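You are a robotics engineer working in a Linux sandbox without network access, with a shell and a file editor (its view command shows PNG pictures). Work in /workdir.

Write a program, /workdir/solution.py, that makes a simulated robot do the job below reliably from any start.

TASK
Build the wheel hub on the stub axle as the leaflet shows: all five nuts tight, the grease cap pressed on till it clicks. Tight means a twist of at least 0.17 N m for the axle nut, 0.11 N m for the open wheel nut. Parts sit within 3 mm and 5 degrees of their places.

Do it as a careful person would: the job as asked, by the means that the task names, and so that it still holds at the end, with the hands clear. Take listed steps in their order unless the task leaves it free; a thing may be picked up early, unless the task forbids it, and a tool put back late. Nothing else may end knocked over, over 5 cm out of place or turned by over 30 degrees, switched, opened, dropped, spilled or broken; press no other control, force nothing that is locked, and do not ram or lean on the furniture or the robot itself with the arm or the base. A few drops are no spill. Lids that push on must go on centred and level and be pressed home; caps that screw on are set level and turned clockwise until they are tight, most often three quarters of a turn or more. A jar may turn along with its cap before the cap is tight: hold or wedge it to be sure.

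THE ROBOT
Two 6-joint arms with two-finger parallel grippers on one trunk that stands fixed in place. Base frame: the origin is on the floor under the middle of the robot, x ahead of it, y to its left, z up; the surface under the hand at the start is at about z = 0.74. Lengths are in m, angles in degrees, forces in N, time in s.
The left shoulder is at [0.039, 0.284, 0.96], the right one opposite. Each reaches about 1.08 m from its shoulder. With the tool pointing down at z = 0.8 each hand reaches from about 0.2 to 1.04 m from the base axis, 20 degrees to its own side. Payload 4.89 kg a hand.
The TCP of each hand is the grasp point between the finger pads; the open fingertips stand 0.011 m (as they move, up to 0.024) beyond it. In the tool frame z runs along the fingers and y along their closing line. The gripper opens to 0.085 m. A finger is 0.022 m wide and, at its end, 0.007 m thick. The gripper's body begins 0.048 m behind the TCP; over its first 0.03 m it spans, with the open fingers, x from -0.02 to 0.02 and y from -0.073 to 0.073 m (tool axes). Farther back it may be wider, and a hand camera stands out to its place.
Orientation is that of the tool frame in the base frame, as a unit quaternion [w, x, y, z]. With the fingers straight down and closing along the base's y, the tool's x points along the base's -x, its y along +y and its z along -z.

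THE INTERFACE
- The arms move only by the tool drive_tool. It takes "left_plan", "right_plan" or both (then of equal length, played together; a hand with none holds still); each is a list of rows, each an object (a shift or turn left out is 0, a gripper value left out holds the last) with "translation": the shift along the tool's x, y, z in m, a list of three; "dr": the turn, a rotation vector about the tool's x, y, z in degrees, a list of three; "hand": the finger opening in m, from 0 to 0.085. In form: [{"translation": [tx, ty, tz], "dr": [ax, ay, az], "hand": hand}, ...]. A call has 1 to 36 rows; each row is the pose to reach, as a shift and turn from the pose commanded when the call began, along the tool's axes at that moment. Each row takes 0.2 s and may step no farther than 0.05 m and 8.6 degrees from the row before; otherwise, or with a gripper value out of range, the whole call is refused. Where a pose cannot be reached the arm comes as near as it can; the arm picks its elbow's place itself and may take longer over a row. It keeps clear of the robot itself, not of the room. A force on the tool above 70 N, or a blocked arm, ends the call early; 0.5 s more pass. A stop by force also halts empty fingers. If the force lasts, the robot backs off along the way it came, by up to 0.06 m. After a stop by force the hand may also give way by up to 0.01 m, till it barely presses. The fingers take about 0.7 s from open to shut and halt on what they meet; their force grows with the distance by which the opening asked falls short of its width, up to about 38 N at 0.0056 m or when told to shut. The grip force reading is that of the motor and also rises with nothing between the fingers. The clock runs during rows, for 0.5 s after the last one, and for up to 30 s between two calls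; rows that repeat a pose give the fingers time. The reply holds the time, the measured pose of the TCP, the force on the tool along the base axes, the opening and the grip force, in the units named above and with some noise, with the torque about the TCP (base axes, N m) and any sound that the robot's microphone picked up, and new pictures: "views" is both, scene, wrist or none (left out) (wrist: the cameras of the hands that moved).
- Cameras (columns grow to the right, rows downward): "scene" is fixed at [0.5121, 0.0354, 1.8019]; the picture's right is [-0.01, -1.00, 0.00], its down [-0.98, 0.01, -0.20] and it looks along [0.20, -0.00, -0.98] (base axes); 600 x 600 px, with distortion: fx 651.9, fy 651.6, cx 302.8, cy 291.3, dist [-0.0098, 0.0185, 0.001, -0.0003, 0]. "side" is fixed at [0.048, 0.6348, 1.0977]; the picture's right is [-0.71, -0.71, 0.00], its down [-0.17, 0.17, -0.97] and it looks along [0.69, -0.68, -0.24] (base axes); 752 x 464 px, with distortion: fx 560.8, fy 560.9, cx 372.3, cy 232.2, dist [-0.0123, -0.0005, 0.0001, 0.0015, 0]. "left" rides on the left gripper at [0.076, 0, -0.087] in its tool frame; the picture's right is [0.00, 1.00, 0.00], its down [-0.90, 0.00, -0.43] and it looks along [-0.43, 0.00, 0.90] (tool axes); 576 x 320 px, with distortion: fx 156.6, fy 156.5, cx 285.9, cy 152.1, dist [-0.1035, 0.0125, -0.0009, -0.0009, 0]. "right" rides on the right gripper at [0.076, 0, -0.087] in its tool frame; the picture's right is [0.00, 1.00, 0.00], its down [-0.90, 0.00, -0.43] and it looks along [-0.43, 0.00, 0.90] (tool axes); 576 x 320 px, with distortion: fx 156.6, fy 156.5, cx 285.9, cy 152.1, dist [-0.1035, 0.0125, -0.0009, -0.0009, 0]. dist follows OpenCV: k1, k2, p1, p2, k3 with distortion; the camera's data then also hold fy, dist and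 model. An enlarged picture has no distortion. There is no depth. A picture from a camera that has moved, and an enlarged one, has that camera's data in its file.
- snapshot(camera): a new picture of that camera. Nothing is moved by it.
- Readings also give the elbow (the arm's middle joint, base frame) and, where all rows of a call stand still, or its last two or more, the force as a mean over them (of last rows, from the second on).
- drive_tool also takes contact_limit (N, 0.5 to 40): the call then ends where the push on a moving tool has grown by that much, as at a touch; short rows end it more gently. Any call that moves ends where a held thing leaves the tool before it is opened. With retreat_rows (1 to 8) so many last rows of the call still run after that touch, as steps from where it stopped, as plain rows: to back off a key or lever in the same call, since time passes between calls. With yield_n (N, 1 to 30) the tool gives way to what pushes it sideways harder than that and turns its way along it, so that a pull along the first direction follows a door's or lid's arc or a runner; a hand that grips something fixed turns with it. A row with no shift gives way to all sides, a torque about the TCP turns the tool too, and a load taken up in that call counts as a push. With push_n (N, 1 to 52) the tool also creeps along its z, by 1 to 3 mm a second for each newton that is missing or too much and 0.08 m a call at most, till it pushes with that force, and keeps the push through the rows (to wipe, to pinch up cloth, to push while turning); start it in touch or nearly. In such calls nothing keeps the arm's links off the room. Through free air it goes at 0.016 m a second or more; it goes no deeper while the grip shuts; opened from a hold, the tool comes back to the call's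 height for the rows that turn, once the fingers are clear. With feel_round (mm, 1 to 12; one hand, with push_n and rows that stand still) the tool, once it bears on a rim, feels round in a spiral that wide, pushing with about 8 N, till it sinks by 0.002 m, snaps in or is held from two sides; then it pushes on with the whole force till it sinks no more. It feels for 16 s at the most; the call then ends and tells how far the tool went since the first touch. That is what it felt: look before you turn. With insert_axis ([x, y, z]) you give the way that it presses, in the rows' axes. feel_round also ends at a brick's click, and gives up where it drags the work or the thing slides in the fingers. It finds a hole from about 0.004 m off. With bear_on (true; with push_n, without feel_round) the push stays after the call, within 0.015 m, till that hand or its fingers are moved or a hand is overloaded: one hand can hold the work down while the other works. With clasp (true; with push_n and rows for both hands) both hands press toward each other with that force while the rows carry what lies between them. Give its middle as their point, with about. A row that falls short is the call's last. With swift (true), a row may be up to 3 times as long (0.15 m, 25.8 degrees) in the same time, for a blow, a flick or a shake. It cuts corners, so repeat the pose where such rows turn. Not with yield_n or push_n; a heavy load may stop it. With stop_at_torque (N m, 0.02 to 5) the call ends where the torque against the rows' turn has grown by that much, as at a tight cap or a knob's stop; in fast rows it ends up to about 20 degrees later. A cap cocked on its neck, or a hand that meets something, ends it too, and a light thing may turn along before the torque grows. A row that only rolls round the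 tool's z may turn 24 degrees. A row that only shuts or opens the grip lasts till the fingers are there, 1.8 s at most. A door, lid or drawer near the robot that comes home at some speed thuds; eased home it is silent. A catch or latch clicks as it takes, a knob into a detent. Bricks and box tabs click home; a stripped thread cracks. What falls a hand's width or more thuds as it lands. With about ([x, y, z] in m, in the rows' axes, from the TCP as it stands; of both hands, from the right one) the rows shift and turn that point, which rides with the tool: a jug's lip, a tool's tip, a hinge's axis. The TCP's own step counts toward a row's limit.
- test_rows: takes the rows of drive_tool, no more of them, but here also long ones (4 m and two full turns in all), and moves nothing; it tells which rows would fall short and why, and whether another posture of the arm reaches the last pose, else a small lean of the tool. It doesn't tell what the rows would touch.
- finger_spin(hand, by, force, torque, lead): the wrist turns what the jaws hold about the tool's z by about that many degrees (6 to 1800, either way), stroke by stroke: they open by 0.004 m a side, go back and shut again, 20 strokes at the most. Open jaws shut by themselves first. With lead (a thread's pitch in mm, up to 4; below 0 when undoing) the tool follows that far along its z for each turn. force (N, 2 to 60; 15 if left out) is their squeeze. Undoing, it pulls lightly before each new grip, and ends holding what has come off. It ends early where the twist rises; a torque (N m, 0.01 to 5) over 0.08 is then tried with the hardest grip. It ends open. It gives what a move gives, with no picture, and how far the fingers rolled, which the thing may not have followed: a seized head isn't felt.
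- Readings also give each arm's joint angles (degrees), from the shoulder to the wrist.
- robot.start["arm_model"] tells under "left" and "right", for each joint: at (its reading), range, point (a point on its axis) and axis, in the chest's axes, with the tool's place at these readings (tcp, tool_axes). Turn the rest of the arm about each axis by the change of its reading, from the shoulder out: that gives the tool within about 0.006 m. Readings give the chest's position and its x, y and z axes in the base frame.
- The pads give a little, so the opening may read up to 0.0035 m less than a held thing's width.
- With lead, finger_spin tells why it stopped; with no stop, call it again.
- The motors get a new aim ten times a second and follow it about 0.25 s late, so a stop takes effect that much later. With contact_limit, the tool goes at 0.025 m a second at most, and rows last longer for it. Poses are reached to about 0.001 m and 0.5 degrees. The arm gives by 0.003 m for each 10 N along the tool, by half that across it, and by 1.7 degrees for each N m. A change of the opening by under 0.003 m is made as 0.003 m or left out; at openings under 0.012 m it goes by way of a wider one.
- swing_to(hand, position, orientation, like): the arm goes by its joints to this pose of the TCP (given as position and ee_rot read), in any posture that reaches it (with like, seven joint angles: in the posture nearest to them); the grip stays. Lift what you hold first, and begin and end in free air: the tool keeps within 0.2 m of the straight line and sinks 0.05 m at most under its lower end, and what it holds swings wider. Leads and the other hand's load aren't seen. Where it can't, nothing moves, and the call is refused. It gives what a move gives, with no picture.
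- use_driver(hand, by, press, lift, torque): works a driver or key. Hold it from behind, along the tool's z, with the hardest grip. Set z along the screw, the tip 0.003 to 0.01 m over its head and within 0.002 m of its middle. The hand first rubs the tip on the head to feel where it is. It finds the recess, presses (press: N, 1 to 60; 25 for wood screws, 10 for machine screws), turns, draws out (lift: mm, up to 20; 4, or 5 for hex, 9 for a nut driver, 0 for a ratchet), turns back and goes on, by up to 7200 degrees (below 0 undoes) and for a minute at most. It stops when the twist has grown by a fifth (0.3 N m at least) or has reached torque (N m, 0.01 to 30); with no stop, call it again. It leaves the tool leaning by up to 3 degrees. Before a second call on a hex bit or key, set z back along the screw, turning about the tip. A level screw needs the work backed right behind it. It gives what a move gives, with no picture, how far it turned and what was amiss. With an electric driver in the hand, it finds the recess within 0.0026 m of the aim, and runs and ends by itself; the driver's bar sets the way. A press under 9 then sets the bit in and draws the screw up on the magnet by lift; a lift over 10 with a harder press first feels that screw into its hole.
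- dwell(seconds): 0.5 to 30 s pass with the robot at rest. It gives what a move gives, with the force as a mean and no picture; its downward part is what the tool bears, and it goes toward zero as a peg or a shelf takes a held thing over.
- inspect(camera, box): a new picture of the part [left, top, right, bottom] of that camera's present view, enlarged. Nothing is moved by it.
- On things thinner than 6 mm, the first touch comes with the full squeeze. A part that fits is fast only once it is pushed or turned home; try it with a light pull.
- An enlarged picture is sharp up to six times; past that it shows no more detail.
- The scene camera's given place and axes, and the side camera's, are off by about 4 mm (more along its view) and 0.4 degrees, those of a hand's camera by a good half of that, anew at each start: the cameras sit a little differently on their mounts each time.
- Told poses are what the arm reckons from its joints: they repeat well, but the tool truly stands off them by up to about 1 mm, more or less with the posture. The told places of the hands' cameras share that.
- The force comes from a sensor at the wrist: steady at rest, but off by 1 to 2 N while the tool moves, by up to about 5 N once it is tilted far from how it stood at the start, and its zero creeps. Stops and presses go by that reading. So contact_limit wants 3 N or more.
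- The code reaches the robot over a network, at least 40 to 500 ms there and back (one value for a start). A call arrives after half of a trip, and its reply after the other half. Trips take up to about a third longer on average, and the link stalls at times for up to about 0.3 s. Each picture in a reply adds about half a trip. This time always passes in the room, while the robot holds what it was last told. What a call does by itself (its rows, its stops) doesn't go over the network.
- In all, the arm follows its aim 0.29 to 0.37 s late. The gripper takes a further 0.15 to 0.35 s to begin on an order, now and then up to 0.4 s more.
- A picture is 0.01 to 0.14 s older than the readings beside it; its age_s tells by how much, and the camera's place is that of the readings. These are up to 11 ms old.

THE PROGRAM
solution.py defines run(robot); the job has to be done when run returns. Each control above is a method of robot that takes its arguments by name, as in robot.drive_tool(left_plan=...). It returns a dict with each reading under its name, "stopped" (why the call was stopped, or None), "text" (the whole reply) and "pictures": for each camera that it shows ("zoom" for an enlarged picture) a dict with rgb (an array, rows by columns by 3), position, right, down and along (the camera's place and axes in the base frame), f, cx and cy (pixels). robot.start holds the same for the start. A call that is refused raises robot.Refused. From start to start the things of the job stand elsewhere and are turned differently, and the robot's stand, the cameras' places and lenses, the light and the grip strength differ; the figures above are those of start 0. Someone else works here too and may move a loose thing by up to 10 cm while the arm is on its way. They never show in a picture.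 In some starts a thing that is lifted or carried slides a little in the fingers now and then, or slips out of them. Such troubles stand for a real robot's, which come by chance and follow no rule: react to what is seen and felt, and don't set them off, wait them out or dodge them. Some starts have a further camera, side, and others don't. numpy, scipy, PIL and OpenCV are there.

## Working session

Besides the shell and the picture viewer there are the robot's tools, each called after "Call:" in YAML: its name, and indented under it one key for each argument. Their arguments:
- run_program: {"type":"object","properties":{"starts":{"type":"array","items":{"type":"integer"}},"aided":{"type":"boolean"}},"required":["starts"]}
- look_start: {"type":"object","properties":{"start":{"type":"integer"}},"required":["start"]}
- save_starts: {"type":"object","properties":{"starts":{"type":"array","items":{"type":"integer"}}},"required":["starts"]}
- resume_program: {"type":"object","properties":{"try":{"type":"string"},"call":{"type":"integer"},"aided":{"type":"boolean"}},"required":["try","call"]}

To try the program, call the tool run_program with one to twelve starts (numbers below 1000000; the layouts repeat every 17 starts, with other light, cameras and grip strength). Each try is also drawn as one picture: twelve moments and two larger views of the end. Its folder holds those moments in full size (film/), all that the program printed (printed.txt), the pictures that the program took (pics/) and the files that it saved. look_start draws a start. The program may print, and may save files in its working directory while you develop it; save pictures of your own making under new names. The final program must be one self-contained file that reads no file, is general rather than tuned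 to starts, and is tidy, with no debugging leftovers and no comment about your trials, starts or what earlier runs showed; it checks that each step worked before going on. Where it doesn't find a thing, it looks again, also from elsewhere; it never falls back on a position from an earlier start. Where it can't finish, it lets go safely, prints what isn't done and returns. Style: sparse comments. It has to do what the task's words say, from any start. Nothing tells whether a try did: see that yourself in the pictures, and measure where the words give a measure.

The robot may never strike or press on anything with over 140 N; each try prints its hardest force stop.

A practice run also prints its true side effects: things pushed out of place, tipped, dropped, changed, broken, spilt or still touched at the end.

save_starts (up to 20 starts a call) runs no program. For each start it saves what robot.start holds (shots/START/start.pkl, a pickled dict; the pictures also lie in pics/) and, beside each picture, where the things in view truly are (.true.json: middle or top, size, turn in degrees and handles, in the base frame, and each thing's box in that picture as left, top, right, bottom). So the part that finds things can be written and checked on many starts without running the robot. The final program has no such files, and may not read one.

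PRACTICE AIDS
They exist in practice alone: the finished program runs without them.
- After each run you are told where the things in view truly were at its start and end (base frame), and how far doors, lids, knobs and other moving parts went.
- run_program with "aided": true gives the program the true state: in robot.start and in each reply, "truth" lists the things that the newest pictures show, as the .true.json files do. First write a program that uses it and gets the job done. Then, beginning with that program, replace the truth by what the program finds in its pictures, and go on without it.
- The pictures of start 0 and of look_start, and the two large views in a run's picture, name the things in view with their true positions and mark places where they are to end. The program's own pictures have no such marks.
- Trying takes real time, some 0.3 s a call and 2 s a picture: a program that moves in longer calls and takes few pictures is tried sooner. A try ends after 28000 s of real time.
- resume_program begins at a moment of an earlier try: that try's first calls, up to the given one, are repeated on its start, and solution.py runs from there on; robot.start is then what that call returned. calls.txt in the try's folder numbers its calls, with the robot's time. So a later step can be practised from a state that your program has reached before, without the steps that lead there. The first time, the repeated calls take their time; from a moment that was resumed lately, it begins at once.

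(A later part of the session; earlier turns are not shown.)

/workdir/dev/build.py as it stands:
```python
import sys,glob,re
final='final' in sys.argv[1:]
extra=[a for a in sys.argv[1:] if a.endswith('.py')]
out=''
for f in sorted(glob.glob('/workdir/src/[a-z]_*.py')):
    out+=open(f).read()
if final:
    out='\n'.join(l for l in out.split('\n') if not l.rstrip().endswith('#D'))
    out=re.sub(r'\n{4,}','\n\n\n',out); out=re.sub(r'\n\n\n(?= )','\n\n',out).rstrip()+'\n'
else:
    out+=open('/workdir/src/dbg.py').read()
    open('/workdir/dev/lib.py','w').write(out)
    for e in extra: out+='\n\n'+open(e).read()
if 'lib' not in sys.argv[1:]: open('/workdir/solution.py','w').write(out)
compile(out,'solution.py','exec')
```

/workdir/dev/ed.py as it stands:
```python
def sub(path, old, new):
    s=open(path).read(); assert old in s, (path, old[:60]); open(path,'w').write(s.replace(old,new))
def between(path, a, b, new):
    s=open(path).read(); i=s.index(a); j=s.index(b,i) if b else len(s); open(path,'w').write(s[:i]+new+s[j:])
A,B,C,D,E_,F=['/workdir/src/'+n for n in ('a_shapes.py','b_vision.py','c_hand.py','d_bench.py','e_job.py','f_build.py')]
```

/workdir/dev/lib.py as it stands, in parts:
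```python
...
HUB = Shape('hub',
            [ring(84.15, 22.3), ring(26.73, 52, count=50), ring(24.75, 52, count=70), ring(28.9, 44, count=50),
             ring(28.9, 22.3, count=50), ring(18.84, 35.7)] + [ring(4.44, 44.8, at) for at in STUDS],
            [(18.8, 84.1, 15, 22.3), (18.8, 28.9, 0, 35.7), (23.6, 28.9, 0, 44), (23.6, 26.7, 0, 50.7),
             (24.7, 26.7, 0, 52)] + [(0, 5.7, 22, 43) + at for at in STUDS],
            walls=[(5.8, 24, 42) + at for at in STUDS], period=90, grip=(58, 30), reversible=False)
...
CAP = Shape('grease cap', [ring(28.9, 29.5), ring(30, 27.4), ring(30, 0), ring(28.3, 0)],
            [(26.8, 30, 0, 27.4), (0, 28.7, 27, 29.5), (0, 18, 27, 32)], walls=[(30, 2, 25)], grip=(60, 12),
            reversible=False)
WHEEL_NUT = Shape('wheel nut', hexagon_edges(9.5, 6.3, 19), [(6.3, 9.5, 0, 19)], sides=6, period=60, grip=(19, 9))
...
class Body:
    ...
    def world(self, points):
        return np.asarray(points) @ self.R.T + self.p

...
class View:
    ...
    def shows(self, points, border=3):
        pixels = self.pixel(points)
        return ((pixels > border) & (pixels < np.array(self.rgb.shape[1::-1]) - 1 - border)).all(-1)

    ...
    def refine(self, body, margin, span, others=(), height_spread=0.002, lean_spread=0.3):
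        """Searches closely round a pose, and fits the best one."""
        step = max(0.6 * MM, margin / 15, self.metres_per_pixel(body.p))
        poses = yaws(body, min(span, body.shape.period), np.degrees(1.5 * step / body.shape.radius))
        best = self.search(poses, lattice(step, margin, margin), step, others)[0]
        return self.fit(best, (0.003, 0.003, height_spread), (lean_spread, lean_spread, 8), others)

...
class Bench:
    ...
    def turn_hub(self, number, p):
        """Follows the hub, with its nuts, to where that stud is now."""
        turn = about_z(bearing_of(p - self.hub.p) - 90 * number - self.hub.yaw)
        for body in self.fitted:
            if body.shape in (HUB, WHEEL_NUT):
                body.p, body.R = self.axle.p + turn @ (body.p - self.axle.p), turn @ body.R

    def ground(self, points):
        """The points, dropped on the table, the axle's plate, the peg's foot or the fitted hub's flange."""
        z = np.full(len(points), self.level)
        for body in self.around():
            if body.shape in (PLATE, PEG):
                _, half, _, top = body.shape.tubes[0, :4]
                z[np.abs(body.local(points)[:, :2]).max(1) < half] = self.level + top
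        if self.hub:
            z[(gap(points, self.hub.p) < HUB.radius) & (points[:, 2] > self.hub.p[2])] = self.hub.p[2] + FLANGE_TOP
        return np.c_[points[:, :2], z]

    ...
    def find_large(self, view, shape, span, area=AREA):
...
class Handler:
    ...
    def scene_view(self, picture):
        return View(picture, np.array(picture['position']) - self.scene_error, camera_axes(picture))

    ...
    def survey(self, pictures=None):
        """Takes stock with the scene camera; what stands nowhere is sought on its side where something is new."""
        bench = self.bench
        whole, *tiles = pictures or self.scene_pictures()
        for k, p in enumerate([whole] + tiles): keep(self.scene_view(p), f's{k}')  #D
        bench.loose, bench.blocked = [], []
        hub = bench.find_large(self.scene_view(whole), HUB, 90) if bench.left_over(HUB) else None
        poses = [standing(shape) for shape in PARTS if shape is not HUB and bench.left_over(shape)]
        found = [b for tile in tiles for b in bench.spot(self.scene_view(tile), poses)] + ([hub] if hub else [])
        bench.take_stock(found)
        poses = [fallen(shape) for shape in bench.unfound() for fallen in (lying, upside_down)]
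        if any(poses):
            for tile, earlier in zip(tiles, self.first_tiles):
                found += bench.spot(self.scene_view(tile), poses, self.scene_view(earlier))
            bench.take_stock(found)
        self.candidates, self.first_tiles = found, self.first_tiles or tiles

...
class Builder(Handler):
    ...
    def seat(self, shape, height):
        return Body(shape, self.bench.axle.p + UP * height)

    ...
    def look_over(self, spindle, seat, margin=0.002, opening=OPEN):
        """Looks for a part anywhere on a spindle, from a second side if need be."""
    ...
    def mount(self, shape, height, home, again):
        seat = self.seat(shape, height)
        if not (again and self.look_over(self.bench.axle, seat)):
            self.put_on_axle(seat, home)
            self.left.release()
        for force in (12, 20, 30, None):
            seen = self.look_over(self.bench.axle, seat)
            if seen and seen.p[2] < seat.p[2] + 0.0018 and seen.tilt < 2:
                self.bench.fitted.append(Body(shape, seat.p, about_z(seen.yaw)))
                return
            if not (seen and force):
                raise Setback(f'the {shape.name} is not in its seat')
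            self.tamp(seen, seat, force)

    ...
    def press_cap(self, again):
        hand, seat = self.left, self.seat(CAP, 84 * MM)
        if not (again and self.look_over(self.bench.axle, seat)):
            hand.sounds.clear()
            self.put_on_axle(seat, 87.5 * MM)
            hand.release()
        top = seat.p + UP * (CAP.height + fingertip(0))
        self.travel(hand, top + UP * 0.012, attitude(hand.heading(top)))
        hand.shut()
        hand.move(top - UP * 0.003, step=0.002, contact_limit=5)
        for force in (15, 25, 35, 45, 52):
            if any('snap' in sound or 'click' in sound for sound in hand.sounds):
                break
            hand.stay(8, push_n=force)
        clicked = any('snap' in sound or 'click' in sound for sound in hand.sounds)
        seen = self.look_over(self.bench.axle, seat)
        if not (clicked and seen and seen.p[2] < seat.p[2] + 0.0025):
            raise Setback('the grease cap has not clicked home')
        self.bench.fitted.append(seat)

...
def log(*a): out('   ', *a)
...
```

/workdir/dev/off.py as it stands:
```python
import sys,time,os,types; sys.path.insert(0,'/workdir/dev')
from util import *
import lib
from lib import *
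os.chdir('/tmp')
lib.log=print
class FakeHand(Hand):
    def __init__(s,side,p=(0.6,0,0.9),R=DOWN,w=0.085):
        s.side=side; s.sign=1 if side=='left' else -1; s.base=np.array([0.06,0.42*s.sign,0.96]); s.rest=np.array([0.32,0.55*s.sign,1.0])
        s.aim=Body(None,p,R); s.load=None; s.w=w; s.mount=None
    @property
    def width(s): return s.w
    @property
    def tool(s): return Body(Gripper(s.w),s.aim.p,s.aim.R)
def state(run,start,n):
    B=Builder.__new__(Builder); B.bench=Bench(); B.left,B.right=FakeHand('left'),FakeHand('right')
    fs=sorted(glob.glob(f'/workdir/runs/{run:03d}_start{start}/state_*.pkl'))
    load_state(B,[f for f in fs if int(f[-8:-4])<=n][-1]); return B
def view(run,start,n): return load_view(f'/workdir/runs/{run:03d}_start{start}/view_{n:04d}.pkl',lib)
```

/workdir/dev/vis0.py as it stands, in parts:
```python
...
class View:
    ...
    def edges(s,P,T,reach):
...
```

```bash
cd /workdir && cat > /tmp/e.py <<'EOF'
import sys; sys.path.insert(0,'/workdir/dev')
from ed import *
sub(F,"""        for force in (12, 20, 30, None):
            seen = self.look_over(self.bench.axle, seat)
            if seen and seen.p[2] < seat.p[2] + 0.0018 and seen.tilt < 2:""","""        for play, force in ((0.0018, 12), (0.0025, 20), (0.003, 30), (0.003, None)):
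            seen = self.look_over(self.bench.axle, seat)
            if seen and seen.p[2] < seat.p[2] + play and seen.tilt < 2:""")
sub(F,"if not (clicked and seen and seen.p[2] < seat.p[2] + 0.0025):","if not (clicked and seen and seen.p[2] < seat.p[2] + 0.003):")
sub(D,'''    def ground(self, points):''','''    def follow_hub(self, views):
        """Measures how far the fitted hub has turned, in the picture that shows most of it."""
        hub = self.hub
        view = max(views, key=lambda v: v.shows(hub.world(HUB.edges[:, :3])).sum())
        seen = view.refine(hub, 0.003, 90, [b for b in self.fitted if b.shape in (CAP, WHEEL_NUT)])
        log('hub', hub, '->', seen)  #D
        if seen.match > 0.6:
            self.turn_hub(0, hub.p + seen.R[:, 0])

    def ground(self, points):''')
sub(E_,'''        hub = bench.find_large(self.scene_view(whole), HUB, 90) if''','''        if bench.hub:
            bench.follow_hub(self.scene_view(tile) for tile in tiles)
        hub = bench.find_large(self.scene_view(whole), HUB, 90) if''')
EOF
python3 /tmp/e.py && python3 dev/build.py lib && cat > dev/hubturn.py <<'EOF'
import sys; sys.path.insert(0,'/workdir/dev')
from off import *
lib.keep=lambda *a:None
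def pics(n):
    fs=sorted(glob.glob(n+'*.pkl'),key=lambda f:int(f[len(n):-4])); R=[]
    for f in fs:
        s=pickle.load(open(f,'rb'))
        R.append(dict(rgb=cv2.imdecode(s['rgb'],1),f=s['f'],cx=s['cx'],cy=s['cy'],position=s['eye'],right=s['axes'][:,0],down=s['axes'][:,1],along=s['axes'][:,2]))
    return R
for d in sorted(glob.glob('/workdir/runs/01[5-9]_start*')+glob.glob('/workdir/runs/02*_start*')):
    run,s=int(d.split('/')[-1][:3]),int(d.split('start')[1])
    for n in [f[:-5] for f in sorted(glob.glob(d+'/view_*s0.pkl'))][1:]:
        num=int(n.split('view_')[1][:4])
        if s==60 and run==20 and num>220: continue
        B=state(run,s,num); B.scene_error=np.zeros(3)
        if not B.bench.hub: continue
        print(run,s,num,sum(b.shape is WHEEL_NUT for b in B.bench.fitted),end=' ')
        t=time.time(); B.bench.follow_hub(B.scene_view(p) for p in pics(n)[1:])
EOF
python3 dev/hubturn.py
```

```text
15 31 189 0 hub <hub [770.8 149.3 779.5] yaw -32.9 lean [0. 0.] m 0.00> -> <hub [771.1 148.5 777.1] yaw -33.3 lean [-0.  0.] m 0.98>
15 31 262 0 hub <hub [770.8 149.3 779.5] yaw -32.9 lean [0. 0.] m 0.00> -> <hub [771.  148.5 777.1] yaw -33.3 lean [-0.1  0. ] m 0.87>
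15 31 302 0 hub <hub [770.8 149.3 779.5] yaw -32.9 lean [0. 0.] m 0.00> -> <hub [771.  148.5 777.1] yaw -33.3 lean [-0.1  0. ] m 0.87>
15 31 342 0 hub <hub [770.8 149.3 779.5] yaw -32.9 lean [0. 0.] m 0.00> -> <hub [771.  148.5 777.1] yaw -33.3 lean [-0.1  0. ] m 0.87>
15 31 393 0 hub <hub [770.8 149.3 779.5] yaw -32.9 lean [0. 0.] m 0.00> -> <hub [771.  148.5 777.1] yaw -33.3 lean [-0.1  0. ] m 0.88>
15 32 251 0 hub <hub [720.8  49.8 778.5] yaw -30.3 lean [0. 0.] m 0.00> -> <hub [721.4  49.4 776.1] yaw -33.2 lean [-0.   0.1] m 0.89>
15 33 313 1 hub <hub [820.9 100.1 779.4] yaw 4.8 lean [0. 0.] m 0.00> -> <hub [819.9  99.5 779.7] yaw 2.9 lean [ 0.1 -0.2] m 0.95>
15 40 361 0 hub <hub [820.4 149.6 778.2] yaw -32.7 lean [0. 0.] m 0.00> -> <hub [819.9 148.6 780.3] yaw -34.9 lean [ 0.2 -0.1] m 0.88>
15 40 407 0 hub <hub [820.4 149.6 778.2] yaw -32.7 lean [0. 0.] m 0.00> -> <hub [819.9 148.6 780.3] yaw -34.9 lean [ 0.2 -0.1] m 0.88>
15 40 457 0 hub <hub [820.4 149.6 778.2] yaw -32.7 lean [0. 0.] m 0.00> -> <hub [819.9 148.6 780.3] yaw -34.8 lean [ 0.2 -0.1] m 0.88>
15 40 503 0 hub <hub [820.4 149.6 778.2] yaw -32.7 lean [0. 0.] m 0.00> -> <hub [819.9 148.6 780.3] yaw -34.9 lean [ 0.2 -0.1] m 0.88>
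15 40 549 0 hub <hub [820.4 149.6 778.2] yaw -32.7 lean [0. 0.] m 0.00> -> <hub [819.9 148.6 780.3] yaw -34.8 lean [ 0.2 -0.1] m 0.88>
18 47 114 0 hub <hub [720.4 150.  779.4] yaw -14.7 lean [0. 0.] m 0.00> -> <hub [720.5 149.2 777.9] yaw -15.0 lean [0.1 0.1] m 0.90>
18 47 321 0 hub <hub [720.4 150.  779.4] yaw -14.7 lean [0. 0.] m 0.00> -> <hub [720.6 149.2 777.9] yaw -18.7 lean [0.  0.1] m 0.94>
18 47 469 3 hub <hub [720.4 150.  779.4] yaw -25.6 lean [0. 0.] m 0.00> -> <hub [720.1 149.4 777.7] yaw -27.1 lean [0.  0.1] m 0.94>
18 47 516 3 hub <hub [720.4 150.  779.4] yaw -25.6 lean [0. 0.] m 0.00> -> <hub [720.1 149.4 777.7] yaw -27.1 lean [0.  0.1] m 0.94>
18 48 162 0 hub <hub [770.7 150.3 778.9] yaw -32.4 lean [0. 0.] m 0.00> -> <hub [771.9 149.7 774.2] yaw -32.5 lean [0.1 0. ] m 0.95>
18 48 366 1 hub <hub [770.7 150.3 778.9] yaw -37.1 lean [0. 0.] m 0.00> -> <hub [771.3 149.8 774.8] yaw -37.4 lean [-0.   0.1] m 0.93>
18 48 413 1 hub <hub [770.7 150.3 778.9] yaw -37.1 lean [0. 0.] m 0.00> -> <hub [771.3 149.8 774.8] yaw -37.4 lean [-0.   0.1] m 0.92>
18 50 359 2 hub <hub [821.   99.8 779.6] yaw -2.0 lean [0. 0.] m 0.00> -> <hub [820.   98.5 780.4] yaw -2.2 lean [ 0.1 -0.2] m 0.94>
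19 0 270 0 hub <hub [721.2  99.1 779.3] yaw 17.4 lean [0. 0.] m 0.00> -> <hub [721.7  98.7 777.9] yaw 17.3 lean [-0.1  0. ] m 0.93>
19 0 346 0 hub <hub [721.2  99.1 779.3] yaw 17.4 lean [0. 0.] m 0.00> -> <hub [721.7  98.7 777.7] yaw 17.2 lean [-0.1  0. ] m 0.92>
19 3 190 0 hub <hub [720.7 200.3 779.7] yaw -9.8 lean [0. 0.] m 0.00> -> <hub [720.4 200.6 780.1] yaw -9.6 lean [-0.1 -0.1] m 0.93>
19 3 207 0 hub <hub [720.7 200.3 779.7] yaw -9.8 lean [0. 0.] m 0.00> -> <hub [720.4 200.6 780.1] yaw -9.6 lean [-0.1 -0.1] m 0.93>
19 3 241 0 hub <hub [720.7 200.3 779.7] yaw -9.8 lean [0. 0.] m 0.00> -> <hub [720.5 200.6 780. ] yaw -9.6 lean [-0.1 -0.1] m 0.93>
19 3 258 0 hub <hub [720.7 200.3 779.7] yaw -9.8 lean [0. 0.] m 0.00> -> <hub [720.5 200.6 780. ] yaw -9.6 lean [-0.1 -0.1] m 0.93>
19 3 275 0 hub <hub [720.7 200.3 779.7] yaw -9.8 lean [0. 0.] m 0.00> -> <hub [720.5 200.6 780. ] yaw -9.6 lean [-0.1 -0.1] m 0.93>
19 3 308 0 hub <hub [720.7 200.3 779.7] yaw -9.8 lean [0. 0.] m 0.00> -> <hub [720.5 200.6 780. ] yaw -9.6 lean [-0.1 -0.1] m 0.93>
19 3 331 0 hub <hub [720.7 200.3 779.7] yaw -9.8 lean [0. 0.] m 0.00> -> <hub [720.5 200.6 780. ] yaw -9.6 lean [-0.1 -0.1] m 0.93>
19 3 354 0 hub <hub [720.7 200.3 779.7] yaw -9.8 lean [0. 0.] m 0.00> -> <hub [720.5 200.6 780. ] yaw -9.6 lean [-0.1 -0.1] m 0.93>
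19 4 204 0 hub <hub [671.   99.4 779.4] yaw -33.8 lean [0. 0.] m 0.00> -> <hub [670.9  98.5 779.2] yaw -33.9 lean [ 0.1 -0. ] m 0.94>
19 4 279 0 hub <hub [671.   99.4 779.4] yaw -33.8 lean [0. 0.] m 0.00> -> <hub [670.9  98.6 779. ] yaw -34.0 lean [ 0.1 -0. ] m 0.95>
19 5 256 0 hub <hub [721.2 150.  779.1] yaw -22.0 lean [0. 0.] m 0.00> -> <hub [721.1 149.1 779.9] yaw -22.0 lean [ 0.1 -0.2] m 0.97>
19 5 286 0 hub <hub [721.2 150.  779.1] yaw -22.0 lean [0. 0.] m 0.00> -> <hub [721.1 149.1 779.9] yaw -22.0 lean [ 0.1 -0.2] m 0.97>
19 5 316 0 hub <hub [721.2 150.  779.1] yaw -22.0 lean [0. 0.] m 0.00> -> <hub [721.1 149.1 779.8] yaw -22.0 lean [ 0.1 -0.2] m 0.97>
19 5 346 0 hub <hub [721.2 150.  779.1] yaw -22.0 lean [0. 0.] m 0.00> -> <hub [721.1 149.1 779.8] yaw -22.0 lean [ 0.1 -0.2] m 0.97>
19 5 359 0 hub <hub [721.2 150.  779.1] yaw -22.0 lean [0. 0.] m 0.00> -> <hub [721.1 149.1 779.8] yaw -22.0 lean [ 0.1 -0.2] m 0.97>
19 5 372 0 hub <hub [721.2 150.  779.1] yaw -22.0 lean [0. 0.] m 0.00> -> <hub [721.1 149.1 779.8] yaw -22.0 lean [ 0.1 -0.2] m 0.97>
19 7 212 0 hub <hub [721.   99.1 780. ] yaw 26.6 lean [0. 0.] m 0.00> -> <hub [720.9  99.8 781. ] yaw 26.2 lean [-0.1 -0.1] m 0.92>
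19 7 278 0 hub <hub [721.   99.1 780. ] yaw 26.6 lean [0. 0.] m 0.00> -> <hub [720.9  99.8 781. ] yaw 26.2 lean [-0.1 -0.1] m 0.92>
19 7 291 0 hub <hub [721.   99.1 780. ] yaw 26.6 lean [0. 0.] m 0.00> -> <hub [720.9  99.8 781. ] yaw 26.2 lean [-0.1 -0.1] m 0.92>
20 57 283 0 hub <hub [821.3 149.2 779.4] yaw -33.4 lean [0. 0.] m 0.00> -> <hub [820.5 148.8 780.5] yaw -36.0 lean [ 0.  -0.1] m 0.86>
20 60 173 0 hub <hub [721.6  99.6 779.3] yaw 24.4 lean [0. 0.] m 0.00> -> <hub [720.4  97.4 783.4] yaw 24.6 lean [ 0.3 -0.3] m 0.96>
20 60 201 0 hub <hub [721.6  99.6 779.3] yaw 24.4 lean [0. 0.] m 0.00> -> <hub [720.4  97.4 783.3] yaw 24.6 lean [ 0.3 -0.3] m 0.96>
20 61 127 0 hub <hub [721.2 249.7 779.3] yaw 36.5 lean [0. 0.] m 0.00> -> <hub [720.7 249.2 780. ] yaw 36.2 lean [ 0.1 -0.2] m 0.97>
20 63 358 3 hub <hub [770.8 199.7 778.3] yaw -53.4 lean [0. 0.] m 0.00> -> <hub [769.7 199.  779.7] yaw -54.8 lean [ 0.1 -0.1] m 0.87>
20 64 261 0 hub <hub [720.9 149.5 779.3] yaw -14.6 lean [0. 0.] m 0.00> -> <hub [720.8 149.5 778.3] yaw -16.1 lean [-0.1 -0. ] m 0.88>
21 73 195 0 hub <hub [720.5 149.9 778.4] yaw -22.5 lean [0. 0.] m 0.00> -> <hub [719.6 148.7 779.9] yaw -22.8 lean [ 0.1 -0.2] m 0.86>
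21 73 469 3 hub <hub [720.5 149.9 778.4] yaw -30.9 lean [0. 0.] m 0.00> -> <hub [720.  148.2 779.6] yaw -39.7 lean [ 0.1 -0.2] m 0.86>
21 74 177 0 hub <hub [820.8 149.5 779.3] yaw -33.9 lean [0. 0.] m 0.00> -> <hub [820.1 150.3 781.9] yaw -34.0 lean [ 0.1 -0.1] m 0.94>
21 74 210 0 hub <hub [820.8 149.5 779.3] yaw -33.9 lean [0. 0.] m 0.00> -> <hub [820.1 150.3 781.8] yaw -34.0 lean [ 0.1 -0.1] m 0.94>
21 74 393 0 hub <hub [820.8 149.5 779.3] yaw -33.9 lean [0. 0.] m 0.00> -> <hub [819.6 150.1 781.8] yaw -35.0 lean [ 0.  -0.1] m 0.86>
```

```bash
cd /workdir && python3 dev/build.py && df -h /workdir /tmp | cat && du -sh runs
```

```text
Filesystem      Size  Used Avail Use% Mounted on
/dev/vda        252G  6.0G   76G   8% /
/dev/vda        252G  6.0G   76G   8% /
4.5G	runs
```

Call:
run_program:
  starts: [75,76,77,78,79,80,81,82,83,84,85,86]

```text
start 75: the program ran to its end; ended at 1393 s after 408 calls; force stops 0; side effects: none; picture: runs/022_start75/film.png
truly, at the start (base frame, m): sealed bearing middle [0.815, 0.211, 0.747], turned 76.0 degrees; sealed bearing middle [0.748, -0.088, 0.747], turned 128.0 degrees; spacer tube middle [0.712, -0.222, 0.751], turned 111.0 degrees; wheel hub middle [0.65, 0.344, 0.766], turned 88.0 degrees; thrust washer middle [0.613, -0.275, 0.759], turned -101.0 degrees; axle nut middle [0.854, 0.052, 0.747], turned -109.0 degrees; grease cap middle [0.926, -0.259, 0.756], turned 87.0 degrees; open wheel nut middle [0.746, 0.196, 0.749], turned 72.0 degrees; open wheel nut middle [0.548, -0.065, 0.749], turned 148.0 degrees; open wheel nut middle [0.587, -0.018, 0.749], turned 59.0 degrees; open wheel nut middle [0.621, -0.171, 0.749], turned 29.0 degrees; washer peg middle [0.613, -0.275, 0.751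], turned -101.0 degrees
truly, at the end (base frame, m): sealed bearing middle [0.72, 0.1, 0.787], turned 68.0 degrees; sealed bearing middle [0.72, 0.1, 0.823], turned 127.0 degrees; spacer tube middle [0.72, 0.1, 0.805], turned 119.0 degrees; wheel hub middle [0.721, 0.1, 0.806], turned 58.0 degrees; thrust washer middle [0.721, 0.1, 0.832], turned -117.0 degrees; axle nut middle [0.72, 0.1, 0.84], turned -145.0 degrees; grease cap middle [0.721, 0.1, 0.84], turned 89.0 degrees; open wheel nut middle [0.652, 0.084, 0.813], turned 164.0 degrees; open wheel nut middle [0.736, 0.032, 0.813], turned 74.0 degrees; open wheel nut middle [0.789, 0.116, 0.813], turned 104.0 degrees; open wheel nut middle [0.705, 0.168, 0.813], turned 13.0 degrees
setback: the spacer is not where it was seen

start 76: the program ran to its end; ended at 1633 s after 428 calls; force stops 0; side effects: none; picture: runs/022_start76/film.png
truly, at the start (base frame, m): sealed bearing middle [0.653, -0.013, 0.747], turned 37.0 degrees; sealed bearing middle [0.923, 0.186, 0.747], turned 43.0 degrees; spacer tube middle [0.864, 0.075, 0.751], turned 177.0 degrees; wheel hub middle [0.726, 0.403, 0.766], turned -78.0 degrees; thrust washer middle [0.673, -0.112, 0.759], turned -99.0 degrees; axle nut middle [0.761, 0.058, 0.747], turned 5.0 degrees; grease cap middle [0.945, -0.17, 0.756], turned 33.0 degrees; open wheel nut middle [1.008, 0.214, 0.749], turned 87.0 degrees; open wheel nut middle [0.775, 0.139, 0.749], turned -130.0 degrees; open wheel nut middle [0.927, 0.313, 0.749], turned 153.0 degrees; open wheel nut middle [0.977, 0.105, 0.749], turned 46.0 degrees; washer peg middle [0.673, -0.112, 0.751], turned -99.0 degrees
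truly, at the end (base frame, m): sealed bearing middle [0.82, 0.25, 0.787], turned 51.0 degrees; sealed bearing middle [0.82, 0.25, 0.823], turned 41.0 degrees; spacer tube middle [0.82, 0.25, 0.805], turned 179.0 degrees; wheel hub middle [0.82, 0.25, 0.806], turned -102.0 degrees; thrust washer middle [0.82, 0.25, 0.832], turned -12.0 degrees; axle nut middle [0.82, 0.25, 0.84], turned -9.0 degrees; grease cap middle [0.82, 0.25, 0.84], turned 60.0 degrees; open wheel nut middle [0.783, 0.309, 0.813], turned 94.0 degrees; open wheel nut middle [0.761, 0.212, 0.813], turned -56.0 degrees; open wheel nut middle [0.879, 0.288, 0.813], turned -176.0 degrees; open wheel nut middle [0.858, 0.191, 0.813], turned -25.0 degrees

start 77: the program ran to its end; ended at 1693 s after 486 calls; force stops 0; side effects: none; picture: runs/022_start77/film.png
truly, at the start (base frame, m): sealed bearing middle [0.651, -0.113, 0.747], turned -54.0 degrees; sealed bearing middle [0.729, -0.059, 0.747], turned -85.0 degrees; spacer tube middle [0.828, 0.056, 0.751], turned -89.0 degrees; wheel hub middle [0.685, 0.317, 0.766], turned 175.0 degrees; thrust washer middle [0.748, -0.144, 0.759], turned -94.0 degrees; axle nut middle [0.62, 0.187, 0.747], turned 118.0 degrees; grease cap middle [0.815, -0.063, 0.756], turned 174.0 degrees; open wheel nut middle [0.61, 0.075, 0.749], turned -161.0 degrees; open wheel nut middle [0.613, 0.128, 0.749], turned -143.0 degrees; open wheel nut middle [0.764, -0.278, 0.749], turned 92.0 degrees; open wheel nut middle [0.628, -0.193, 0.749], turned -43.0 degrees; washer peg middle [0.748, -0.144, 0.751], turned -94.0 degrees
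truly, at the end (base frame, m): sealed bearing middle [0.72, 0.1, 0.787], turned -43.0 degrees; sealed bearing middle [0.72, 0.1, 0.823], turned -71.0 degrees; spacer tube middle [0.72, 0.1, 0.805], turned -110.0 degrees; wheel hub middle [0.721, 0.1, 0.806], turned 144.0 degrees; thrust washer middle [0.72, 0.1, 0.831], turned -125.0 degrees; axle nut middle [0.72, 0.1, 0.84], turned 88.0 degrees; grease cap middle [0.721, 0.1, 0.84], turned -174.0 degrees; open wheel nut middle [0.79, 0.112, 0.813], turned -139.0 degrees; open wheel nut middle [0.652, 0.089, 0.813], turned -139.0 degrees; open wheel nut middle [0.732, 0.031, 0.813], turned 9.0 degrees; open wheel nut middle [0.709, 0.169, 0.813], turned -50.0 degrees
setback: the axle nut slipped out of the fingers
setback: the axle nut slipped out of the fingers

start 78: the program ran to its end; ended at 1498 s after 414 calls; force stops 0; side effects: none; picture: runs/022_start78/film.png
truly, at the start (base frame, m): sealed bearing middle [0.899, -0.13, 0.747], turned 52.0 degrees; sealed bearing middle [0.791, 0.081, 0.747], turned -62.0 degrees; spacer tube middle [0.606, 0.304, 0.751], turned -5.0 degrees; wheel hub middle [0.796, 0.452, 0.766], turned -175.0 degrees; thrust washer middle [0.573, -0.133, 0.759], turned -128.0 degrees; axle nut middle [0.662, 0.011, 0.747], turned -158.0 degrees; grease cap middle [0.981, -0.013, 0.756], turned 20.0 degrees; open wheel nut middle [0.566, 0.239, 0.749], turned 55.0 degrees; open wheel nut middle [0.63, 0.117, 0.749], turned -103.0 degrees; open wheel nut middle [0.674, 0.076, 0.749], turned -21.0 degrees; open wheel nut middle [0.671, -0.087, 0.749], turned 63.0 degrees; washer peg middle [0.573, -0.133, 0.751], turned -128.0 degrees
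truly, at the end (base frame, m): sealed bearing middle [0.72, 0.25, 0.823], turned 68.0 degrees; sealed bearing middle [0.72, 0.25, 0.787], turned -58.0 degrees; spacer tube middle [0.72, 0.25, 0.805], turned -14.0 degrees; wheel hub middle [0.721, 0.25, 0.806], turned 149.0 degrees; thrust washer middle [0.721, 0.25, 0.831], turned -100.0 degrees; axle nut middle [0.72, 0.25, 0.84], turned 160.0 degrees; grease cap middle [0.721, 0.25, 0.84], turned 3.0 degrees; open wheel nut middle [0.738, 0.182, 0.813], turned 16.0 degrees; open wheel nut middle [0.789, 0.267, 0.813], turned -74.0 degrees; open wheel nut middle [0.704, 0.318, 0.813], turned -45.0 degrees; open wheel nut middle [0.653, 0.233, 0.813], turned 105.0 degrees
setback: the hub slipped out of the fingers

start 79: the program ran to its end; ended at 1611 s after 451 calls; force stops 0; side effects: none; picture: runs/022_start79/film.png
truly, at the start (base frame, m): sealed bearing middle [0.838, -0.256, 0.747], turned 176.0 degrees; sealed bearing middle [0.654, 0.043, 0.747], turned -109.0 degrees; spacer tube middle [1.025, -0.146, 0.751], turned 54.0 degrees; wheel hub middle [0.817, 0.223, 0.766], turned 65.0 degrees; thrust washer middle [0.657, -0.28, 0.759], turned -122.0 degrees; axle nut middle [0.717, -0.125, 0.747], turned 104.0 degrees; grease cap middle [0.676, -0.033, 0.756], turned 88.0 degrees; open wheel nut middle [0.808, -0.051, 0.749], turned -108.0 degrees; open wheel nut middle [0.89, -0.119, 0.749], turned 41.0 degrees; open wheel nut middle [0.901, -0.221, 0.749], turned 12.0 degrees; open wheel nut middle [0.589, -0.21, 0.749], turned -97.0 degrees; washer peg middle [0.657, -0.28, 0.751], turned -122.0 degrees
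truly, at the end (base frame, m): sealed bearing middle [0.77, 0.1, 0.823], turned -178.0 degrees; sealed bearing middle [0.77, 0.1, 0.787], turned -106.0 degrees; spacer tube middle [0.77, 0.1, 0.805], turned 77.0 degrees; wheel hub middle [0.77, 0.1, 0.806], turned 37.0 degrees; thrust washer middle [0.77, 0.1, 0.831], turned -123.0 degrees; axle nut middle [0.77, 0.1, 0.84], turned 85.0 degrees; grease cap middle [0.77, 0.1, 0.84], turned 63.0 degrees; open wheel nut middle [0.839, 0.09, 0.813], turned -96.0 degrees; open wheel nut middle [0.78, 0.169, 0.813], turned -6.0 degrees; open wheel nut middle [0.761, 0.031, 0.813], turned -8.0 degrees; open wheel nut middle [0.701, 0.11, 0.813], turned -97.0 degrees
setback: the wheel nut slipped out of the fingers

start 80: the program ran to its end; ended at 1540 s after 433 calls; force stops 0; side effects: none; picture: runs/022_start80/film.png
truly, at the start (base frame, m): sealed bearing middle [0.914, 0.24, 0.747], turned 113.0 degrees; sealed bearing middle [0.776, 0.006, 0.747], turned -105.0 degrees; spacer tube middle [0.613, 0.292, 0.751], turned 38.0 degrees; wheel hub middle [0.832, 0.393, 0.766], turned -171.0 degrees; thrust washer middle [0.768, -0.079, 0.759], turned -89.0 degrees; axle nut middle [0.686, -0.057, 0.747], turned -97.0 degrees; grease cap middle [0.797, -0.222, 0.756], turned 100.0 degrees; open wheel nut middle [0.846, 0.083, 0.749], turned -134.0 degrees; open wheel nut middle [0.683, 0.038, 0.749], turned -118.0 degrees; open wheel nut middle [0.624, 0.1, 0.749], turned -149.0 degrees; open wheel nut middle [0.903, -0.119, 0.749], turned -113.0 degrees; washer peg middle [0.768, -0.079, 0.751], turned -89.0 degrees
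truly, at the end (base frame, m): sealed bearing middle [0.77, 0.2, 0.787], turned 114.0 degrees; sealed bearing middle [0.77, 0.2, 0.823], turned -101.0 degrees; spacer tube middle [0.77, 0.2, 0.805], turned 28.0 degrees; wheel hub middle [0.771, 0.2, 0.806], turned 173.0 degrees; thrust washer middle [0.77, 0.2, 0.831], turned -20.0 degrees; axle nut middle [0.77, 0.2, 0.84], turned -145.0 degrees; grease cap middle [0.771, 0.2, 0.84], turned 107.0 degrees; open wheel nut middle [0.825, 0.243, 0.813], turned 129.0 degrees; open wheel nut middle [0.814, 0.145, 0.813], turned -141.0 degrees; open wheel nut middle [0.727, 0.255, 0.813], turned -140.0 degrees; open wheel nut middle [0.716, 0.156, 0.813], turned 9.0 degrees
setback: the spacer is not where it was seen
setback: the grease cap slipped out of the fingers

start 81: the program ran to its end; ended at 1451 s after 414 calls; force stops 0; side effects: none; picture: runs/022_start81/film.png
truly, at the start (base frame, m): sealed bearing middle [0.567, -0.028, 0.747], turned 81.0 degrees; sealed bearing middle [0.887, -0.039, 0.747], turned 99.0 degrees; spacer tube middle [0.835, 0.132, 0.751], turned -117.0 degrees; wheel hub middle [0.602, 0.153, 0.766], turned 122.0 degrees; thrust washer middle [0.568, -0.15, 0.759], turned -83.0 degrees; axle nut middle [0.76, 0.014, 0.747], turned -14.0 degrees; grease cap middle [0.72, -0.3, 0.756], turned -134.0 degrees; open wheel nut middle [0.685, -0.162, 0.749], turned -122.0 degrees; open wheel nut middle [0.862, 0.056, 0.749], turned -92.0 degrees; open wheel nut middle [0.639, -0.018, 0.749], turned 102.0 degrees; open wheel nut middle [0.851, -0.138, 0.749], turned 19.0 degrees; washer peg middle [0.568, -0.15, 0.751], turned -83.0 degrees
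truly, at the end (base frame, m): sealed bearing middle [0.72, 0.15, 0.787], turned 97.0 degrees; sealed bearing middle [0.72, 0.15, 0.823], turned 105.0 degrees; spacer tube middle [0.72, 0.15, 0.805], turned -104.0 degrees; wheel hub middle [0.72, 0.15, 0.806], turned 107.0 degrees; thrust washer middle [0.719, 0.15, 0.831], turned -28.0 degrees; axle nut middle [0.72, 0.15, 0.84], turned -27.0 degrees; grease cap middle [0.72, 0.15, 0.84], turned -127.0 degrees; open wheel nut middle [0.782, 0.117, 0.813], turned -118.0 degrees; open wheel nut middle [0.658, 0.183, 0.813], turned -116.0 degrees; open wheel nut middle [0.753, 0.212, 0.813], turned -147.0 degrees; open wheel nut middle [0.688, 0.088, 0.813], turned 93.0 degrees
setback: the grease cap is not where it was seen

start 82: the program ran to its end; ended at 1642 s after 470 calls; force stops 0; side effects: none; picture: runs/022_start82/film.png
truly, at the start (base frame, m): sealed bearing middle [0.787, -0.142, 0.747], turned -62.0 degrees; sealed bearing middle [0.897, 0.046, 0.747], turned -113.0 degrees; spacer tube middle [0.899, 0.193, 0.751], turned 132.0 degrees; wheel hub middle [0.849, 0.46, 0.766], turned -57.0 degrees; thrust washer middle [0.655, -0.176, 0.759], turned -82.0 degrees; axle nut middle [0.745, -0.244, 0.747], turned 139.0 degrees; grease cap middle [0.717, 0.029, 0.756], turned 5.0 degrees; open wheel nut middle [0.9, -0.25, 0.749], turned -90.0 degrees; open wheel nut middle [0.678, 0.229, 0.749], turned -151.0 degrees; open wheel nut middle [0.703, -0.105, 0.749], turned -28.0 degrees; open wheel nut middle [0.851, -0.063, 0.749], turned 174.0 degrees; washer peg middle [0.655, -0.176, 0.751], turned -82.0 degrees
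truly, at the end (base frame, m): sealed bearing middle [0.77, 0.15, 0.823], turned -48.0 degrees; sealed bearing middle [0.77, 0.15, 0.787], turned -116.0 degrees; spacer tube middle [0.77, 0.15, 0.805], turned 127.0 degrees; wheel hub middle [0.77, 0.15, 0.806], turned -94.0 degrees; thrust washer middle [0.769, 0.15, 0.832], turned -120.0 degrees; axle nut middle [0.77, 0.15, 0.84], turned 99.0 degrees; grease cap middle [0.77, 0.15, 0.84], turned -10.0 degrees; open wheel nut middle [0.717, 0.104, 0.813], turned -47.0 degrees; open wheel nut middle [0.816, 0.097, 0.813], turned 163.0 degrees; open wheel nut middle [0.724, 0.203, 0.813], turned -78.0 degrees; open wheel nut middle [0.823, 0.196, 0.813], turned -108.0 degrees
setback: the axle nut slipped out of the fingers

start 83: the program ran to its end; ended at 1665 s after 486 calls; force stops 0; side effects: none; picture: runs/022_start83/film.png
truly, at the start (base frame, m): sealed bearing middle [0.737, -0.095, 0.747], turned -13.0 degrees; sealed bearing middle [0.629, -0.081, 0.747], turned 3.0 degrees; spacer tube middle [0.726, -0.337, 0.751], turned 112.0 degrees; wheel hub middle [0.668, 0.229, 0.766], turned 24.0 degrees; thrust washer middle [0.651, -0.259, 0.759], turned -87.0 degrees; axle nut middle [0.535, -0.116, 0.747], turned -17.0 degrees; grease cap middle [0.886, -0.155, 0.756], turned -102.0 degrees; open wheel nut middle [0.768, -0.16, 0.749], turned 39.0 degrees; open wheel nut middle [0.62, -0.33, 0.749], turned -43.0 degrees; open wheel nut middle [0.552, -0.352, 0.749], turned -134.0 degrees; open wheel nut middle [0.796, -0.269, 0.749], turned -81.0 degrees; washer peg middle [0.651, -0.259, 0.751], turned -87.0 degrees
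truly, at the end (base frame, m): sealed bearing middle [0.72, 0.05, 0.787], turned -4.0 degrees; sealed bearing middle [0.72, 0.05, 0.823], turned -21.0 degrees; spacer tube middle [0.72, 0.05, 0.805], turned 114.0 degrees; wheel hub middle [0.72, 0.05, 0.806], turned -11.0 degrees; thrust washer middle [0.72, 0.05, 0.832], turned -22.0 degrees; axle nut middle [0.72, 0.05, 0.84], turned -25.0 degrees; grease cap middle [0.72, 0.05, 0.84], turned -97.0 degrees; open wheel nut middle [0.759, -0.008, 0.813], turned 35.0 degrees; open wheel nut middle [0.778, 0.089, 0.813], turned -56.0 degrees; open wheel nut middle [0.681, 0.108, 0.813], turned 155.0 degrees; open wheel nut middle [0.662, 0.01, 0.813], turned 5.0 degrees
setback: the spacer slipped out of the fingers
setback: the wheel nut slipped out of the fingers

start 84: the program ran to its end; ended at 1483 s after 427 calls; force stops 0; side effects: none; picture: runs/022_start84/film.png
truly, at the start (base frame, m): sealed bearing middle [0.702, 0.138, 0.747], turned 37.0 degrees; sealed bearing middle [1.0, -0.069, 0.747], turned 96.0 degrees; spacer tube middle [0.75, 0.206, 0.751], turned 96.0 degrees; wheel hub middle [0.899, 0.395, 0.766], turned -114.0 degrees; thrust washer middle [0.758, -0.196, 0.759], turned -72.0 degrees; axle nut middle [0.81, -0.038, 0.747], turned 177.0 degrees; grease cap middle [0.866, -0.243, 0.756], turned -42.0 degrees; open wheel nut middle [0.734, -0.281, 0.749], turned 78.0 degrees; open wheel nut middle [0.701, -0.025, 0.749], turned -101.0 degrees; open wheel nut middle [0.988, 0.01, 0.749], turned -12.0 degrees; open wheel nut middle [0.907, -0.088, 0.749], turned -18.0 degrees; washer peg middle [0.758, -0.196, 0.751], turned -72.0 degrees
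truly, at the end (base frame, m): sealed bearing middle [0.82, 0.1, 0.787], turned 32.0 degrees; sealed bearing middle [0.82, 0.1, 0.823], turned 94.0 degrees; spacer tube middle [0.82, 0.1, 0.805], turned 67.0 degrees; wheel hub middle [0.82, 0.1, 0.806], turned -144.0 degrees; thrust washer middle [0.82, 0.1, 0.831], turned -30.0 degrees; axle nut middle [0.82, 0.1, 0.84], turned 30.0 degrees; grease cap middle [0.82, 0.1, 0.84], turned -50.0 degrees; open wheel nut middle [0.751, 0.111, 0.813], turned 83.0 degrees; open wheel nut middle [0.89, 0.089, 0.813], turned -97.0 degrees; open wheel nut middle [0.81, 0.031, 0.813], turned -67.0 degrees; open wheel nut middle [0.831, 0.169, 0.813], turned -68.0 degrees

start 85: the program ran to its end; ended at 1564 s after 451 calls; force stops 0; side effects: none; picture: runs/022_start85/film.png
truly, at the start (base frame, m): sealed bearing middle [0.645, -0.131, 0.747], turned -77.0 degrees; sealed bearing middle [0.553, -0.16, 0.747], turned 85.0 degrees; spacer tube middle [0.641, -0.058, 0.751], turned 158.0 degrees; wheel hub middle [0.659, 0.341, 0.766], turned -17.0 degrees; thrust washer middle [0.675, -0.215, 0.759], turned -114.0 degrees; axle nut middle [0.764, -0.02, 0.747], turned -126.0 degrees; grease cap middle [0.857, -0.003, 0.756], turned 91.0 degrees; open wheel nut middle [0.732, -0.076, 0.749], turned 72.0 degrees; open wheel nut middle [0.793, 0.194, 0.749], turned -164.0 degrees; open wheel nut middle [0.651, 0.006, 0.749], turned -173.0 degrees; open wheel nut middle [0.774, -0.18, 0.749], turned 67.0 degrees; washer peg middle [0.675, -0.215, 0.751], turned -114.0 degrees
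truly, at the end (base frame, m): sealed bearing middle [0.72, 0.1, 0.787], turned -68.0 degrees; sealed bearing middle [0.72, 0.1, 0.823], turned 107.0 degrees; spacer tube middle [0.72, 0.1, 0.805], turned 154.0 degrees; wheel hub middle [0.72, 0.1, 0.806], turned -52.0 degrees; thrust washer middle [0.72, 0.1, 0.832], turned -119.0 degrees; axle nut middle [0.72, 0.1, 0.84], turned -140.0 degrees; grease cap middle [0.72, 0.1, 0.84], turned 42.0 degrees; open wheel nut middle [0.79, 0.091, 0.813], turned 88.0 degrees; open wheel nut middle [0.651, 0.109, 0.813], turned -95.0 degrees; open wheel nut middle [0.729, 0.169, 0.813], turned 114.0 degrees; open wheel nut middle [0.712, 0.03, 0.813], turned -6.0 degrees
setback: the spacer is not where it was seen

start 86: the program ran to its end; ended at 1434 s after 419 calls; force stops 0; side effects: none; picture: runs/022_start86/film.png
truly, at the start (base frame, m): sealed bearing middle [0.912, 0.01, 0.747], turned 24.0 degrees; sealed bearing middle [0.714, -0.118, 0.747], turned -31.0 degrees; spacer tube middle [0.738, 0.166, 0.751], turned -47.0 degrees; wheel hub middle [0.866, 0.425, 0.766], turned 151.0 degrees; thrust washer middle [0.721, -0.26, 0.759], turned -78.0 degrees; axle nut middle [0.78, -0.006, 0.747], turned 125.0 degrees; grease cap middle [0.659, 0.041, 0.756], turned -9.0 degrees; open wheel nut middle [0.826, 0.275, 0.749], turned -155.0 degrees; open wheel nut middle [0.683, 0.196, 0.749], turned -5.0 degrees; open wheel nut middle [0.881, -0.118, 0.749], turned 7.0 degrees; open wheel nut middle [0.806, -0.116, 0.749], turned -9.0 degrees; washer peg middle [0.721, -0.26, 0.751], turned -78.0 degrees
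truly, at the end (base frame, m): sealed bearing middle [0.82, 0.1, 0.823], turned 29.0 degrees; sealed bearing middle [0.82, 0.1, 0.787], turned -17.0 degrees; spacer tube middle [0.82, 0.1, 0.805], turned -58.0 degrees; wheel hub middle [0.82, 0.1, 0.806], turned 118.0 degrees; thrust washer middle [0.82, 0.1, 0.831], turned -26.0 degrees; axle nut middle [0.82, 0.1, 0.84], turned 91.0 degrees; grease cap middle [0.82, 0.1, 0.84], turned -1.0 degrees; open wheel nut middle [0.887, 0.079, 0.813], turned -165.0 degrees; open wheel nut middle [0.754, 0.121, 0.813], turned 15.0 degrees; open wheel nut middle [0.8, 0.033, 0.813], turned -76.0 degrees; open wheel nut middle [0.841, 0.167, 0.813], turned 104.0 degrees
```

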